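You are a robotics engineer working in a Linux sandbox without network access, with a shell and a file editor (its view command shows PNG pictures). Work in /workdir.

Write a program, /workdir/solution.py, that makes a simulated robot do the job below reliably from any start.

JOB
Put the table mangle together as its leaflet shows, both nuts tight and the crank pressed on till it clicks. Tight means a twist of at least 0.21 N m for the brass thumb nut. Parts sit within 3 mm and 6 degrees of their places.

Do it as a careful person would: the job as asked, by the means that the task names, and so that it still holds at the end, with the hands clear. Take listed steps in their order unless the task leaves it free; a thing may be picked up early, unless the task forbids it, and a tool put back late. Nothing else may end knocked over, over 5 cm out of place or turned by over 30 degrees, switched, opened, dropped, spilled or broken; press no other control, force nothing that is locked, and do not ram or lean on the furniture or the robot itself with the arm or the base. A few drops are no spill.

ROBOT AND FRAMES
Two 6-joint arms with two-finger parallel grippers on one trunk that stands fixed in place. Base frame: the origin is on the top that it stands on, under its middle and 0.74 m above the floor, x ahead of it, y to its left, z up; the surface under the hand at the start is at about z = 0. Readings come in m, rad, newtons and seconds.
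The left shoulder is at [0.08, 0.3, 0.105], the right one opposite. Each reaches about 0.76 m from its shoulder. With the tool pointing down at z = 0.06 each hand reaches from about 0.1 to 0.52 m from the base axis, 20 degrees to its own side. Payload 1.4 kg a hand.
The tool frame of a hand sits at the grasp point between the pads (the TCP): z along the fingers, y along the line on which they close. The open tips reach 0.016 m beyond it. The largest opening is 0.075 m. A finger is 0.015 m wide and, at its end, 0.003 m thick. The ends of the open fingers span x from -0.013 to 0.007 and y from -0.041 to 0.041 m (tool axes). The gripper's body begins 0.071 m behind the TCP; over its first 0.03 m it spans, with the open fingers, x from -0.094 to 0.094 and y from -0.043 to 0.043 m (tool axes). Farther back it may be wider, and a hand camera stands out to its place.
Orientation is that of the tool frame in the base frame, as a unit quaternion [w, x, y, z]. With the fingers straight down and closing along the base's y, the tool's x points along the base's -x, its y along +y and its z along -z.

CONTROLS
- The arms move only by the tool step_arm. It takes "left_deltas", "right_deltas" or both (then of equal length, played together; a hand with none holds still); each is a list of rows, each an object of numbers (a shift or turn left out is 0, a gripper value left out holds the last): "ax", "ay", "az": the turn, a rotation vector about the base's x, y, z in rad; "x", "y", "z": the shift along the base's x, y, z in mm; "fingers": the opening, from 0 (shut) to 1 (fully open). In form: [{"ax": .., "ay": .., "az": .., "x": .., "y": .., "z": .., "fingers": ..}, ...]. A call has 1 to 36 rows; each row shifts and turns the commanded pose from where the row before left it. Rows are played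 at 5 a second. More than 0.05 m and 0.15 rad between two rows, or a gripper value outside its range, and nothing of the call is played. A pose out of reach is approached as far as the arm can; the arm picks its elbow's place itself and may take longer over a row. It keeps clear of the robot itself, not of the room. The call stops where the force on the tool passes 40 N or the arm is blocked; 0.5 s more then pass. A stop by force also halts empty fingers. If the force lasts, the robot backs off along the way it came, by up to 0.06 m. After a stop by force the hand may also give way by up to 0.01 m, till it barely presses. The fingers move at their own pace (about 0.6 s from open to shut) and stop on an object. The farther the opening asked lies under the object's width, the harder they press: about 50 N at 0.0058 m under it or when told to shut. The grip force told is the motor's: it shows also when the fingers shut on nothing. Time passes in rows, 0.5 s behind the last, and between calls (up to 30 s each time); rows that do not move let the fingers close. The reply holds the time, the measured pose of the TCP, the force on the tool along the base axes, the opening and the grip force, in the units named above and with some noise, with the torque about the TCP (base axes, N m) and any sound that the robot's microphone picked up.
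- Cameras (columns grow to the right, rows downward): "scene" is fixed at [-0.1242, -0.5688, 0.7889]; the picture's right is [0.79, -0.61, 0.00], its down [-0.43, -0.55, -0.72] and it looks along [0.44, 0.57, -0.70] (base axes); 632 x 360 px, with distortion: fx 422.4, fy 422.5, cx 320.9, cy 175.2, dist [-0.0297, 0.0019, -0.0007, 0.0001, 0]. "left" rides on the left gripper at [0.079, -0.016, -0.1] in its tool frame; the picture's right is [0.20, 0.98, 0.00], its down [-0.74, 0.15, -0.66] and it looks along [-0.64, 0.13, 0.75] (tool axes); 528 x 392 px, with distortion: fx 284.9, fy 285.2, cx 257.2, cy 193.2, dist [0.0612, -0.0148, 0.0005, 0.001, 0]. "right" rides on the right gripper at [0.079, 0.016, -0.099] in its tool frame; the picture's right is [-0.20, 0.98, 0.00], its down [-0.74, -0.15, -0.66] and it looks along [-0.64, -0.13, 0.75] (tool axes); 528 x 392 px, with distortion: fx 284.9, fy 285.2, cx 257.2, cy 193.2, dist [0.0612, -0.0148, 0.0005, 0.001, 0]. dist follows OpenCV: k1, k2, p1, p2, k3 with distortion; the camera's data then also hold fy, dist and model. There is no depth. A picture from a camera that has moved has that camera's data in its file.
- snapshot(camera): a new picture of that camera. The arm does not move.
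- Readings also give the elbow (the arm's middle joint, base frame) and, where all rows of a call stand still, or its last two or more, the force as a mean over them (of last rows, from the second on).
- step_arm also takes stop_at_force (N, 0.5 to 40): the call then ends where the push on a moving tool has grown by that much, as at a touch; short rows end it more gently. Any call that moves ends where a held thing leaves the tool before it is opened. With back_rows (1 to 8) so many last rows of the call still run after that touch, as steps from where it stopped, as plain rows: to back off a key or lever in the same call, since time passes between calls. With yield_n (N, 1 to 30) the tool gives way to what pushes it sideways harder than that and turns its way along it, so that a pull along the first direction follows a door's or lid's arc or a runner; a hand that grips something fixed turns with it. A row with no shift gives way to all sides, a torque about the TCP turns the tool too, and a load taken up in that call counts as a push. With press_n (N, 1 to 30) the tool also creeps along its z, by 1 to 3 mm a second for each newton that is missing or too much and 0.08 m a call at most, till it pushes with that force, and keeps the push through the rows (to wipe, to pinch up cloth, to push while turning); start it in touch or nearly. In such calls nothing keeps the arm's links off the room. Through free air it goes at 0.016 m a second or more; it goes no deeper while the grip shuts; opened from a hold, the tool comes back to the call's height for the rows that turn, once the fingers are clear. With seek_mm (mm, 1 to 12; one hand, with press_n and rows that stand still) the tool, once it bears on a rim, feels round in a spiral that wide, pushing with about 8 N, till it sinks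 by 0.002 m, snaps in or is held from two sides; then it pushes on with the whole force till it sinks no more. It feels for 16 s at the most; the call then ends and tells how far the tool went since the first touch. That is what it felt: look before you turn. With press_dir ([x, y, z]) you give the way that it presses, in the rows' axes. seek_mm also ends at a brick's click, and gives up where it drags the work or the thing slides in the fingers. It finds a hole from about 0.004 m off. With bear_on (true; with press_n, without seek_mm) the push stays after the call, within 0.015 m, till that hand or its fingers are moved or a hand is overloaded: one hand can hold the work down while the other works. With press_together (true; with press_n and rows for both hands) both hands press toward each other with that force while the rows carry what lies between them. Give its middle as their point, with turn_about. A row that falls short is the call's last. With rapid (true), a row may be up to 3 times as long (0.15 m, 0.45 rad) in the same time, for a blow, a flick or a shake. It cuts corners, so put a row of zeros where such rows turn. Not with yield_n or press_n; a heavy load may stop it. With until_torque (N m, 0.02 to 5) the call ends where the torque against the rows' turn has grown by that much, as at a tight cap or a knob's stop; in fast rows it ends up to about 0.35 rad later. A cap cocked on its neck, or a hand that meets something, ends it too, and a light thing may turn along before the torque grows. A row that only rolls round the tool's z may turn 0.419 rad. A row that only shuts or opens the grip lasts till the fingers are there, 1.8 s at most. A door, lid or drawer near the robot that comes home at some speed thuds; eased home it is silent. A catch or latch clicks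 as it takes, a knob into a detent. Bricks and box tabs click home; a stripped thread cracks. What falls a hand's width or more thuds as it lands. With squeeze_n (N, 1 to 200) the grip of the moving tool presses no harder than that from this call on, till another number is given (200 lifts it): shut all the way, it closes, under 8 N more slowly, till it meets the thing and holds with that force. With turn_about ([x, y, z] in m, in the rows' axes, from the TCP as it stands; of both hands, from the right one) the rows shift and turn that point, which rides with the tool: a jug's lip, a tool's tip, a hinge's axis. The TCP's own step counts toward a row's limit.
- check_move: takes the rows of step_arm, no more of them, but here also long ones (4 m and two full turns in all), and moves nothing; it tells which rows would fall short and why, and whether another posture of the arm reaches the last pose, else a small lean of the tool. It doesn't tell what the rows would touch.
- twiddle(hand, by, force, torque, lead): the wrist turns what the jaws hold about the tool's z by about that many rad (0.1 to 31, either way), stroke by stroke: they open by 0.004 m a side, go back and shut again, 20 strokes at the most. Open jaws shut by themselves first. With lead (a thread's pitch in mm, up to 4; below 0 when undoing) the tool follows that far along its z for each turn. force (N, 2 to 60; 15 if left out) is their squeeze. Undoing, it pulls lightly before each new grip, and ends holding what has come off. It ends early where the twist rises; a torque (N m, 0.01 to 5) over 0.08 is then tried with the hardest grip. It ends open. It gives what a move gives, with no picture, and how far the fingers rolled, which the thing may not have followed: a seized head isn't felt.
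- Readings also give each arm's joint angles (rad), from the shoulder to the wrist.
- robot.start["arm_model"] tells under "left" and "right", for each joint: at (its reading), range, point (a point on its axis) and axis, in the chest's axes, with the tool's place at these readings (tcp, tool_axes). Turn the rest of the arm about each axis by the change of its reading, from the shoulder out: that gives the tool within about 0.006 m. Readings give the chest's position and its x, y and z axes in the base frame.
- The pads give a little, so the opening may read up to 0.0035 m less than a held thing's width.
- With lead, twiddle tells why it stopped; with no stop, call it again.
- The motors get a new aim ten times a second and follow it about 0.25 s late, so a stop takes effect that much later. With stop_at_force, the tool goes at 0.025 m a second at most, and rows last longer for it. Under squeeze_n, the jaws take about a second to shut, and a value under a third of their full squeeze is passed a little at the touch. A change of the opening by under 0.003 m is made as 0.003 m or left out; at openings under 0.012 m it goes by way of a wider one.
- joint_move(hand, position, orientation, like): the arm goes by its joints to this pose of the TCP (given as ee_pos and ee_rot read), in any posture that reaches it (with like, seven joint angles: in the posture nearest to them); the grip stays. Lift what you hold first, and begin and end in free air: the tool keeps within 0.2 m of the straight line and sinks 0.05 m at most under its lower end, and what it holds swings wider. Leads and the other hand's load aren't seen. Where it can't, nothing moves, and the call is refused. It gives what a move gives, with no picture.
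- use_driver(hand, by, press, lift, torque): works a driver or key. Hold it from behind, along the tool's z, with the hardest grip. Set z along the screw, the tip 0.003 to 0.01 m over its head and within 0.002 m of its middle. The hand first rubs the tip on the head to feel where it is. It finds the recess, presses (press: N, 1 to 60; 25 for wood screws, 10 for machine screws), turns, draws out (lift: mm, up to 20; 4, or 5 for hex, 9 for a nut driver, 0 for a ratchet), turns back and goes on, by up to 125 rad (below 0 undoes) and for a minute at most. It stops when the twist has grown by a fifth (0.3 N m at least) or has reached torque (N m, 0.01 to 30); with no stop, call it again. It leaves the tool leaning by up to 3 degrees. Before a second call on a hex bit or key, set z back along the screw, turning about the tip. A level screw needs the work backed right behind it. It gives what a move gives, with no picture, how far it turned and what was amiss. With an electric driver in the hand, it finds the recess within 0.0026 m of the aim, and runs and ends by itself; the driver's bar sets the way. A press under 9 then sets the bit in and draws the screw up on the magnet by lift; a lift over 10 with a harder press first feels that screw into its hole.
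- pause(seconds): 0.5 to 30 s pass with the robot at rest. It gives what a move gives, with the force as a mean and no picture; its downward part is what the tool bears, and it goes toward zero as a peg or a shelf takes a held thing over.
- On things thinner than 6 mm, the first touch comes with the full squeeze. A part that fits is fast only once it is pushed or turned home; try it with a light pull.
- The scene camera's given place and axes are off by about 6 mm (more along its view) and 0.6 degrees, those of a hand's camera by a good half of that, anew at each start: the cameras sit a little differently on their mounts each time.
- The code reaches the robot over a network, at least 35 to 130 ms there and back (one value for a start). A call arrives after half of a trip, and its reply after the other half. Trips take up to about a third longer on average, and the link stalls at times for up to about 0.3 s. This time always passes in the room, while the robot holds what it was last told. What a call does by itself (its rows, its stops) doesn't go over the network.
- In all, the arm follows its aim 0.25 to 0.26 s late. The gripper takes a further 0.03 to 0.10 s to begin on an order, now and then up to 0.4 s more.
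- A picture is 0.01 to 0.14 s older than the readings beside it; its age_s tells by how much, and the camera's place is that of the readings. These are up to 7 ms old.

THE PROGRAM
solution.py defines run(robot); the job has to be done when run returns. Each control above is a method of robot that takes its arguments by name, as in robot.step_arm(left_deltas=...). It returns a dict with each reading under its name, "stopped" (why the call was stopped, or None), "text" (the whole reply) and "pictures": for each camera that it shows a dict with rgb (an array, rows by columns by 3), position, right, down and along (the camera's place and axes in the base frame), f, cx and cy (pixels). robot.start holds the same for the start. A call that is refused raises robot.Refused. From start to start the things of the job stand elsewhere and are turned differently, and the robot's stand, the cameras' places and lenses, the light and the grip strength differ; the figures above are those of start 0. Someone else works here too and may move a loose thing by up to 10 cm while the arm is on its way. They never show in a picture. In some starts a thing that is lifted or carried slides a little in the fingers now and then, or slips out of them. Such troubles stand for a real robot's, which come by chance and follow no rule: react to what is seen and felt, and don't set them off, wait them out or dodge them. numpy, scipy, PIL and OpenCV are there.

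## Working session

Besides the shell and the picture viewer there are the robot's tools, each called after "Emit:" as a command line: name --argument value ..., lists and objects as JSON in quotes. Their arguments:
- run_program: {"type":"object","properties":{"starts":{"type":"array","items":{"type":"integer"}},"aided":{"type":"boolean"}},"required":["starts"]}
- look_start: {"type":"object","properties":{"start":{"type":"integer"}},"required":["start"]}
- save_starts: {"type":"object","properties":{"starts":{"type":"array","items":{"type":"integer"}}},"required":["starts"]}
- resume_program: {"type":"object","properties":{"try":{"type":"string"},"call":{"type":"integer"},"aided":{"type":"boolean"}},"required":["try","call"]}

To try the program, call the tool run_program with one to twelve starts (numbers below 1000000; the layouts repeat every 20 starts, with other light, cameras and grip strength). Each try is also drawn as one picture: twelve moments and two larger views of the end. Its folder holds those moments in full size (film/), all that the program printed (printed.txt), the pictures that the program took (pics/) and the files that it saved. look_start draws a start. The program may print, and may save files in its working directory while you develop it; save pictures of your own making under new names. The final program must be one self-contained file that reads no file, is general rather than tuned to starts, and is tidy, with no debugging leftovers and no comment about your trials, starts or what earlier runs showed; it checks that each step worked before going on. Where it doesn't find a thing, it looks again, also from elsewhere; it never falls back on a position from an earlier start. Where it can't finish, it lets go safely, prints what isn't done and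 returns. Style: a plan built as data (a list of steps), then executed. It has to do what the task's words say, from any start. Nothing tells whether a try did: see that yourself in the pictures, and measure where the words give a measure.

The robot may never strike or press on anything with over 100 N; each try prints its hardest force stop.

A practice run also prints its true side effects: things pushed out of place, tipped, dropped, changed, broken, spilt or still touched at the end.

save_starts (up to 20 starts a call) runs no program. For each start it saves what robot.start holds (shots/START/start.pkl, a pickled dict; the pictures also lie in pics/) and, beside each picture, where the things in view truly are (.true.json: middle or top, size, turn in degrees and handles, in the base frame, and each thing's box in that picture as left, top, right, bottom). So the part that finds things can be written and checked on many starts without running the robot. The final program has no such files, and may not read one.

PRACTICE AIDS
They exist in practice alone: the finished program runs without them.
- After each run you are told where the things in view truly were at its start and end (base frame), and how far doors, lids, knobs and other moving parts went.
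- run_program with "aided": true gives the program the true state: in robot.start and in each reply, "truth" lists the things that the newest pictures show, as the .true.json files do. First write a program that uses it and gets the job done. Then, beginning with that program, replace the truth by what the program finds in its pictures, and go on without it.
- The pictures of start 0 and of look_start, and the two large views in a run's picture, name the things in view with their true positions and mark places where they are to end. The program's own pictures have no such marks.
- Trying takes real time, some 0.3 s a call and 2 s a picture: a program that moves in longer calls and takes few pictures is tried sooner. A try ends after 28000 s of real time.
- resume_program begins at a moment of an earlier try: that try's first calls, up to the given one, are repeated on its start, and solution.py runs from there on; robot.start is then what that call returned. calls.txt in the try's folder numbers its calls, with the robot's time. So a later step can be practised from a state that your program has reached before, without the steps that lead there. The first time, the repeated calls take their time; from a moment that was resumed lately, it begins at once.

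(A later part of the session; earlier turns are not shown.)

Emit:
run_program --starts '[601,602,608,618]'

```text
start 601: the program ran to its end; ended at 2927 s after 1196 calls; force stops 0; side effects: none; picture: runs/040_start601/film.png
truly, at the start (base frame, m): mangle frame middle [0.453, -0.021, 0.091], turned -90.0 degrees; bronze bearing middle [0.248, -0.354, 0.016], turned -90.0 degrees; pressure block middle [0.306, -0.354, 0.023], turned -90.0 degrees; coil spring middle [0.36, -0.354, 0.017], turned -90.0 degrees; bronze bearing middle [0.223, -0.489, 0.012], turned -123.0 degrees; pressure block middle [0.306, -0.426, 0.023], turned -90.0 degrees; coil spring middle [0.36, -0.426, 0.017], turned -90.0 degrees; wooden roller middle [0.219, -0.065, 0.032], turned 14.0 degrees; rubber roller middle [0.295, -0.057, 0.032], turned 14.0 degrees; feed board middle [0.362, 0.282, 0.015], turned -3.0 degrees; feed board middle [0.357, 0.202, 0.015], turned -3.0 degrees; top beam middle [0.367, 0.373, 0.02], turned -3.0 degrees; brass thumb nut middle [0.412, -0.354, 0.012], turned -90.0 degrees; brass thumb nut middle [0.412, -0.426, 0.012], turned -90.0 degrees; mangle crank middle [0.48, -0.39, 0.015], turned -1.0 degrees; long parts tray middle [0.362, 0.292, 0.006], turned -93.0 degrees
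truly, at the end (base frame, m): mangle frame middle [0.453, -0.021, 0.091], turned -90.0 degrees; pressure block middle [0.453, 0.103, 0.121], turned 90.0 degrees; coil spring middle [0.451, 0.103, 0.141], turned -168.0 degrees; pressure block middle [0.452, -0.145, 0.121], turned -90.0 degrees; coil spring middle [0.45, -0.145, 0.141], turned -87.0 degrees; wooden roller middle [0.452, -0.022, 0.058], turned 0.0 degrees; rubber roller middle [0.454, -0.033, 0.102], turned 0.0 degrees; feed board middle [0.362, 0.282, 0.015], turned -3.0 degrees; feed board middle [0.357, 0.202, 0.015], turned -3.0 degrees; top beam middle [0.452, -0.02, 0.171], turned -90.0 degrees; brass thumb nut middle [0.475, -0.145, 0.179], turned -82.0 degrees; brass thumb nut middle [0.514, -0.417, 0.012], turned -88.0 degrees
FAILED fit the left nut

start 602: the program ran to its end; ended at 2345 s after 1299 calls; force stops 0; side effects: none; picture: runs/040_start602/film.png
truly, at the start (base frame, m): mangle frame middle [0.434, 0.007, 0.091], turned -91.0 degrees; bronze bearing middle [0.238, -0.443, 0.012], turned 8.0 degrees; pressure block middle [0.319, -0.255, 0.023], turned -94.0 degrees; coil spring middle [0.373, -0.259, 0.017], turned -94.0 degrees; bronze bearing middle [0.256, -0.323, 0.016], turned -94.0 degrees; pressure block middle [0.314, -0.327, 0.023], turned -94.0 degrees; coil spring middle [0.368, -0.33, 0.017], turned -94.0 degrees; wooden roller middle [0.214, -0.017, 0.032], turned 6.0 degrees; rubber roller middle [0.291, -0.02, 0.032], turned 6.0 degrees; feed board middle [0.317, 0.31, 0.015], turned 5.0 degrees; feed board middle [0.325, 0.23, 0.015], turned 5.0 degrees; top beam middle [0.309, 0.401, 0.02], turned 5.0 degrees; brass thumb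 nut middle [0.425, -0.262, 0.012], turned -94.0 degrees; brass thumb nut middle [0.42, -0.334, 0.012], turned -94.0 degrees; mangle crank middle [0.49, -0.302, 0.015], turned -5.0 degrees; small parts tray middle [0.381, -0.295, 0.006], turned -94.0 degrees
truly, at the end (base frame, m): mangle frame middle [0.434, 0.007, 0.091], turned -91.0 degrees; bronze bearing middle [0.436, 0.131, 0.046], turned -91.0 degrees; pressure block middle [0.435, 0.132, 0.121], turned -91.0 degrees; coil spring middle [0.433, 0.132, 0.14], turned -2.0 degrees; wooden roller middle [0.433, 0.009, 0.058], turned 179.0 degrees; rubber roller middle [0.434, -0.002, 0.102], turned -1.0 degrees; feed board middle [0.486, 0.006, 0.077], turned 89.0 degrees; feed board middle [0.381, 0.008, 0.077], turned -91.0 degrees; top beam middle [0.433, 0.008, 0.171], turned -91.0 degrees; brass thumb nut middle [0.413, 0.132, 0.173], turned -104.0 degrees; mangle crank middle [0.433, -0.175, 0.071], turned -1.0 degrees
DONE

start 608: the program ran to its end; ended at 3097 s after 1503 calls; force stops 0; side effects: none; picture: runs/040_start608/film.png
truly, at the start (base frame, m): mangle frame middle [0.391, 0.123, 0.091], turned -87.0 degrees; bronze bearing middle [0.204, -0.167, 0.016], turned -72.0 degrees; pressure block middle [0.252, -0.203, 0.023], turned -92.0 degrees; coil spring middle [0.306, -0.205, 0.017], turned -92.0 degrees; bronze bearing middle [0.204, -0.293, 0.016], turned 142.0 degrees; pressure block middle [0.249, -0.275, 0.023], turned -92.0 degrees; coil spring middle [0.303, -0.277, 0.017], turned -92.0 degrees; wooden roller middle [0.178, 0.058, 0.032], turned 1.0 degrees; rubber roller middle [0.254, 0.049, 0.032], turned 1.0 degrees; feed board middle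 [0.291, 0.449, 0.015], turned -4.0 degrees; feed board middle [0.285, 0.369, 0.015], turned -4.0 degrees; top beam middle [0.297, 0.54, 0.02], turned -4.0 degrees; brass thumb nut middle [0.358, -0.207, 0.012], turned -92.0 degrees; brass thumb nut middle [0.355, -0.279, 0.012], turned -92.0 degrees; mangle crank middle [0.424, -0.245, 0.015], turned -3.0 degrees; small parts tray middle [0.315, -0.241, 0.006], turned -92.0 degrees
truly, at the end (base frame, m): mangle frame middle [0.391, 0.123, 0.091], turned -87.0 degrees; pressure block middle [0.386, 0.248, 0.121], turned -87.0 degrees; bronze bearing middle [0.385, 0.248, 0.046], turned 93.0 degrees; pressure block middle [0.398, 0.0, 0.121], turned 93.0 degrees; coil spring middle [0.387, 0.248, 0.141], turned -22.0 degrees; wooden roller middle [0.391, 0.122, 0.058], turned 3.0 degrees; rubber roller middle [0.392, 0.114, 0.102], turned 3.0 degrees; feed board middle [0.443, 0.127, 0.077], turned 93.0 degrees; feed board middle [0.34, 0.121, 0.077], turned -87.0 degrees; top beam middle [0.39, 0.124, 0.171], turned -87.0 degrees; brass thumb nut middle [0.363, 0.246, 0.173], turned -38.0 degrees; brass thumb nut middle [0.42, 0.001, 0.173], turned -85.0 degrees; mangle crank middle [0.402, -0.059, 0.071], turned 3.0 degrees
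DONE

start 618: the program ran to its end; ended at 2211 s after 881 calls; force stops 0; side effects: none; picture: runs/040_start618/film.png
truly, at the start (base frame, m): mangle frame middle [0.392, -0.015, 0.091], turned -87.0 degrees; bronze bearing middle [0.204, -0.362, 0.016], turned -90.0 degrees; pressure block middle [0.262, -0.362, 0.023], turned -90.0 degrees; coil spring middle [0.316, -0.362, 0.017], turned -90.0 degrees; bronze bearing middle [0.102, -0.426, 0.012], turned -4.0 degrees; pressure block middle [0.262, -0.434, 0.023], turned -90.0 degrees; coil spring middle [0.316, -0.434, 0.017], turned -90.0 degrees; wooden roller middle [0.166, -0.025, 0.032], turned -2.0 degrees; rubber roller middle [0.241, -0.039, 0.032], turned -2.0 degrees; feed board middle [0.276, 0.314, 0.015], turned -4.0 degrees; feed board middle [0.294, 0.233, 0.015], turned 0.0 degrees; top beam middle [0.295, 0.405, 0.02], turned 0.0 degrees; brass thumb nut middle [0.368, -0.362, 0.012], turned -90.0 degrees; brass thumb nut middle [0.368, -0.434, 0.012], turned -90.0 degrees; mangle crank middle [0.436, -0.397, 0.015], turned -1.0 degrees; long parts tray middle [0.295, 0.323, 0.006], turned -90.0 degrees
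truly, at the end (base frame, m): mangle frame middle [0.392, -0.015, 0.091], turned -87.0 degrees; pressure block middle [0.262, -0.362, 0.023], turned -90.0 degrees; coil spring middle [0.316, -0.362, 0.017], turned -90.0 degrees; pressure block middle [0.264, -0.427, 0.023], turned -94.0 degrees; coil spring middle [0.316, -0.434, 0.017], turned -90.0 degrees; wooden roller middle [0.166, -0.025, 0.032], turned -2.0 degrees; rubber roller middle [0.241, -0.039, 0.032], turned -2.0 degrees; feed board middle [0.276, 0.314, 0.015], turned -4.0 degrees; feed board middle [0.294, 0.233, 0.015], turned 0.0 degrees; top beam middle [0.295, 0.405, 0.02], turned 0.0 degrees; brass thumb nut middle [0.368, -0.362, 0.012], turned -90.0 degrees; brass thumb nut middle [0.368, -0.434, 0.012], turned -90.0 degrees; mangle crank middle [0.436, -0.397, 0.015], turned -1.0 degrees
FAILED fit the left bearing
```

```bash
cd /workdir && cp dev/final_034.py solution.py && for d in runs/040*; do echo "== $d"; grep -hE "^STEP|TOP |TROUBLE|OTHERS|STRAYED frame" $d/log.txt | sed -E 's/TROUBLE #[0-9]+ (fit the [a-z ]+: )?/!/; s/^STEP ([0-9]+).*/[\1]/; s/ *TOP .* (\S+)$/\1/' | tr '\n' ' '; echo; done
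```

```text
== runs/040_start601
[0] [1] [2] [3] [4] [5] [6] [7] [8] !injected  [9] !the fingers did not close on the pressure block as they should  !injected  !no way to bring the pressure block to its place  [10] [11] [12] [13] !injected  [14] !the nut is not to be found  !the nut is not to be found  !the nut is not to be found  !the nut is not to be found  !the nut is not to be found  !the nut is not to be found  !the nut is not to be found  !the nut is not to be found  !the nut is not to be found  !the nut is not to be found  !the nut is not to be found  !the nut is not to be found  !the nut is not to be found  !the nut is not to be found  
== runs/040_start602
[0] [1] [2] [3] [4] [5] [6] [7] [8] !injected  [9] !injected  !it is not to be made out which way up the pressure block lies  [10] [11] [12] [13] !injected  [14] [15] !A nut is down and has stood a twist of 0.39 N m.  [16] !A nut is down and has stood a twist of 0.27 N m.  [17] [18] [19] [20] 
== runs/040_start608
[0] [1] [2] [3] [4] [5] !stopped in row 7 (left hand): the held thing left the tool; the commanded pose is now the measured one  !injected  !the fingers do not get round the bearing  !the fingers do not get round the bearing  !stopped in row 27 (left hand): the held thing left the tool; the commanded pose is now the measured one  !injected  [6] [7] [8] !injected  !injected  [9] !injected  [10] [11] [12] [13] !injected  [14] [15] !A nut is down and has stood a twist of 0.36 N m.  [16] !A nut is down and has stood a twist of 0.37 N m.  [17] [18] [19] [20] 
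== runs/040_start618
[0] [1] [2] [3] [4] [5] !injected  !the bearing does not sit in its place  !the bearing is not to be found  !the bearing is not to be found  !the bearing is not to be found  !the bearing is not to be found  !the bearing is not to be found  !the bearing is not to be found  !the bearing is not to be found  !the bearing is not to be found  !the bearing is not to be found  !the bearing is not to be found  !the bearing is not to be found  !the bearing is not to be found  
```

```bash
cd /workdir && awk '/^STEP 13/{p=1} p' runs/040_start601/log.txt | grep -E "STEP|AGREED|NOTCH|TROUBLE|INJ|SIGHT.*nut|tried nut \[ 5[01]" | cut -c1-130 | head -22; grep -E "thing (crank|nut)" runs/040_start601/log.txt; echo; awk '/^STEP 5/{p=1} p' runs/040_start618/log.txt | grep -E "STEP|AGREED|NOTCH|TROUBLE|INJ|SIGHT.*bearing|PLAN|REL|work| bearing sup|PUT" | cut -c1-130 | sed -n '1,60p' | tail -32
```

```text
STEP 13 fit the right nut #595 t1172
       tried nut [ 514.6 -341.     2. ] [  -0.   -0. -155.] sup 0.85 bonus 0.39
       tried nut [ 515.9 -341.3   -0.9] [  -2.7    1.9 -155. ] sup 0.82 bonus 0.39
       tried nut [ 518.  -342.1   18. ] [  38.9 -175.8   -0. ] sup 0.53 bonus 0.34
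       tried nut [ 515.  -341.    17.7] [-36.1 162.9 -12.3] sup 0.54 bonus 0.34
       tried nut [ 518.3 -335.6    6.5] [ 16.6 -38.2  44.9] sup 0.55 bonus 0.33
   SIGHT #603 2.3s [('nut', '1.32', (514, -340, 2))]
       tried nut [ 515.8 -340.2    2. ] [  0.    0.  -37.7] sup 0.79 bonus 0.40
       tried nut [ 515.9 -340.7    1.7] [ -3.7  -1.9 -37.8] sup 0.79 bonus 0.40
       tried nut [ 514.5 -336.1   18. ] [176.8  33.6   0. ] sup 0.46 bonus 0.36
       tried nut [ 515.5 -338.    21.6] [174.2  33.3  -2. ] sup 0.49 bonus 0.36
       tried nut [ 512.6 -331.9   11.6] [ 70.9 -51.5  94.5] sup 0.55 bonus 0.32
       tried nut [ 509.6 -339.9    6.5] [ 58.1  -6.7 157.2] sup 0.50 bonus 0.33
       tried nut [ 515.7 -339.9    1.5] [  -0.3    0.1 -154.7] sup 0.78 bonus 0.43
       tried nut [ 516.  -340.9    1.9] [  -0.8   -5.8 -155.1] sup 0.82 bonus 0.43
       tried nut [ 515.1 -340.8    2. ] [  0.    0.  -19.7] sup 0.76 bonus 0.39
       tried nut [ 514.2 -339.7   -0.4] [ -3.1  -1.2 -19.7] sup 0.83 bonus 0.39
       tried nut [ 512.7 -336.7   18. ] [179.3 -16.   -0. ] sup 0.52 bonus 0.35
       tried nut [ 512.8 -336.8   18.6] [177.6 -15.8   1.5] sup 0.53 bonus 0.35
       tried nut [ 505.3 -336.3   16. ] [109.3 -31.  109.3] sup 0.41 bonus 0.32
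       tried nut [ 505.7 -339.    17.1] [108.2 -23.2 118.5] sup 0.43 bonus 0.32
       tried nut [ 509.  -342.3    6.5] [ -60.9   -2.4 -164.8] sup 0.51 bonus 0.34
   thing crank [ 450.9 -351.1   12.6] [-0.  -0.1 -0.6]
   thing nut [  22.5 -124.   171.5] [   0.    -0.  -165.1]

    #178 r bearing sup 0.45 n 15 fit [-1.1  0.3  0.8] [-0.3 -1.   0.2]
    #181 r bearing sup 0.35 n 12 fit [-0.7  0.2  0.4] [ 0.1 -0.2  0.2]
    #182 l bearing sup 0.67 n 85 fit [ 2.2  3.2 -2.2] [-0.3  1.1 -0.1]
    #184 r bearing sup 0.40 n 8 fit [-0.9  0.1  0.4] [ 0.3 -0.3 -0.2]
    #185 l bearing sup 0.56 n 85 fit [ 0.6  3.2 -0.9] [-0.3  1.1  0.1]
  #190 t392 work right off [-0.  -0.5  1. ] [ 0. -0. -0.] F [-0.7  1.   0.7] gap 14.2 W 0.66
  #191 t394 work right off [-0.3 -1.   0.9] [ 0.1 -0.1  0. ] F [-0.8  0.   0.1] gap 14.2 W 0.66
    #192 r bearing sup 0.00 n 0 fit [0. 0. 0.] [0. 0. 0.]
    #193 l bearing sup 0.52 n 55 fit [ 0.6  3.  -1.3] [1.1 1.4 0.3]
  REL in bearing [  0.3 123.7 114.6] [ -0.5   0.3 179.9]
    #196 r bearing sup 0.00 n 0 fit [0. 0. 0.] [0. 0. 0.]
    #197 l bearing sup 0.00 n 0 fit [0. 0. 0.] [0. 0. 0.]
  REL seat False bearing [ -0. 124.  34.] [ -0.   0. 180.]
    #200 l bearing sup 0.35 n 27 fit [ 0.  -0.5  6.3] [-0.9  0.3 -0.1]
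  REL seat True bearing [ -0.  124.   39.9] [ -0.1  -0.4 179.9]
    #205 r bearing sup 0.25 n 34 fit [0.2 0.  6.1] [ 1.4  0.3 -0.7]
  REL seat False bearing [  0. 124.  34.] [ -0.   0. 180.]
    #209 l bearing sup 0.30 n 35 fit [0.2 0.8 4.2] [0.5 0.6 0.3]
  REL seat True bearing [  0.  124.   37.7] [   0.4   -0.3 -179.8]
    #215 r bearing sup 0.38 n 27 fit [-0.1  0.3  6.5] [ 0.2 -0.5  0.4]
  REL seat True bearing [  0.1 124.2  40. ] [  -0.2   -0.1 -179.9]
TROUBLE #215 fit the left bearing: the bearing does not sit in its place 
   AGREED [219, 221, 224] bearing 1.4s []
TROUBLE #272 fit the left bearing: the bearing is not to be found 
TROUBLE #332 fit the left bearing: the bearing is not to be found 
TROUBLE #387 fit the left bearing: the bearing is not to be found 
TROUBLE #435 fit the left bearing: the bearing is not to be found 
TROUBLE #488 fit the left bearing: the bearing is not to be found 
TROUBLE #544 fit the left bearing: the bearing is not to be found 
TROUBLE #600 fit the left bearing: the bearing is not to be found 
TROUBLE #659 fit the left bearing: the bearing is not to be found 
TROUBLE #718 fit the left bearing: the bearing is not to be found 
```

```bash
cd /workdir && cmp solution.py dev/final_034.py && echo same; ls dev | head -100; ls src; ls runs | tail -30
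```

```text
same
ba0.py
bench.py
bev.py
bset.py
cams004.pkl
ck.py
cm.py
cm2.py
col.py
drop.py
e1.py
e2.py
e3.py
e4.py
e5.py
ev.py
ev2.py
ev3.py
f2.py
f3.py
f4.py
f5.py
f6.py
fake.py
feas.py
final.py
final_034.py
fing.py
fr.pkl
fr.py
frfit.py
g1.py
gm.py
harness.py
hp.py
kc.pkl
kc.py
kc2.py
kin0.py
lay.py
lg.sh
lib.py
lie.py
lint.py
lm.py
m.py
main.py
mk.sh
models.py
mont.py
onrest.py
ov0.py
parts.py
res1.py
rp.py
sf.py
sol_024.py
sol_025.py
sol_026.py
sol_027.py
sol_028.py
src_025b
src_026
src_027
src_033
src_034
ss.py
stf.py
sub.py
toss.py
toss2.py
tr.sh
tri.py
truth.py
vl.py
x1.py
x2.py
x3.py
x4.py
x5.py
x6.py
x7.py
x8.py
xlib.py
y1.py
y2.py
y3.py
y4.py
y5.py
y6.py
y7.py
y8.py
y9.py
z1.py
z4.py
z5.py
z6.py
z7.py
10_geometry.py
20_models.py
30_vision.py
35_table.py
40_arm.py
50_belief.py
60_planning.py
65_grasping.py
70_robot.py
75_finding.py
80_handling.py
85_fastening.py
90_plan.py
037_start609
037_start613
037_start614
037_start616
037_start618
037_start619
038_start600
038_start602
038_start604
038_start606
038_start608
038_start611
038_start613
038_start615
038_start617
038_start619
039_start601
039_start602
039_start604
039_start606
039_start610
039_start611
039_start613
039_start615
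039_start616
039_start617
040_start601
040_start602
040_start608
040_start618
```

```bash
cd /workdir && wc -l runs/040_start618/log.txt && grep -n -i "step\|drop\|NOTCH\|does not" runs/040_start618/log.txt | head -80
```

```text
3118 runs/040_start618/log.txt
1:STEP 0 fold the arms back #0 t0
16:STEP 1 find the frame #15 t18
22:STEP 2 take the measure of the arms #17 t24
46:STEP 3 find the parts #44 t103
298:STEP 4 fit the right bearing #69 t176
398:STEP 5 fit the left bearing #126 t248
441:    log('  INJECTED',arm.load.name,short(arm.load.placed()));s.set_fingers(arm,0);raise Dropped('injected')
443:<run_path>.Dropped: injected
543:   NOTCH #156 +x(3) [0.66 0.37 0.64 0.47] bearing face 0.85 up 0.43 d 264
546:   NOTCH #158 +x(3) [1.27 0.71 1.28 0.97] bearing face 0.84 up 0.43 d 335
549:   NOTCH #160 +x(3) [2.15 1.03 2.53 1.49] bearing face 0.76 up 0.64 d 208
552:   NOTCH #162 +x(3) [3.07 1.38 3.86 2.09] bearing face 0.76 up 0.64 d 268
634:TROUBLE #215 fit the left bearing: the bearing does not sit in its place 
637:    step.action(assembler, *step.arguments)
643:    raise Trouble(f"the {part.name} does not sit in its place")
644:<run_path>.Trouble: the bearing does not sit in its place
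```

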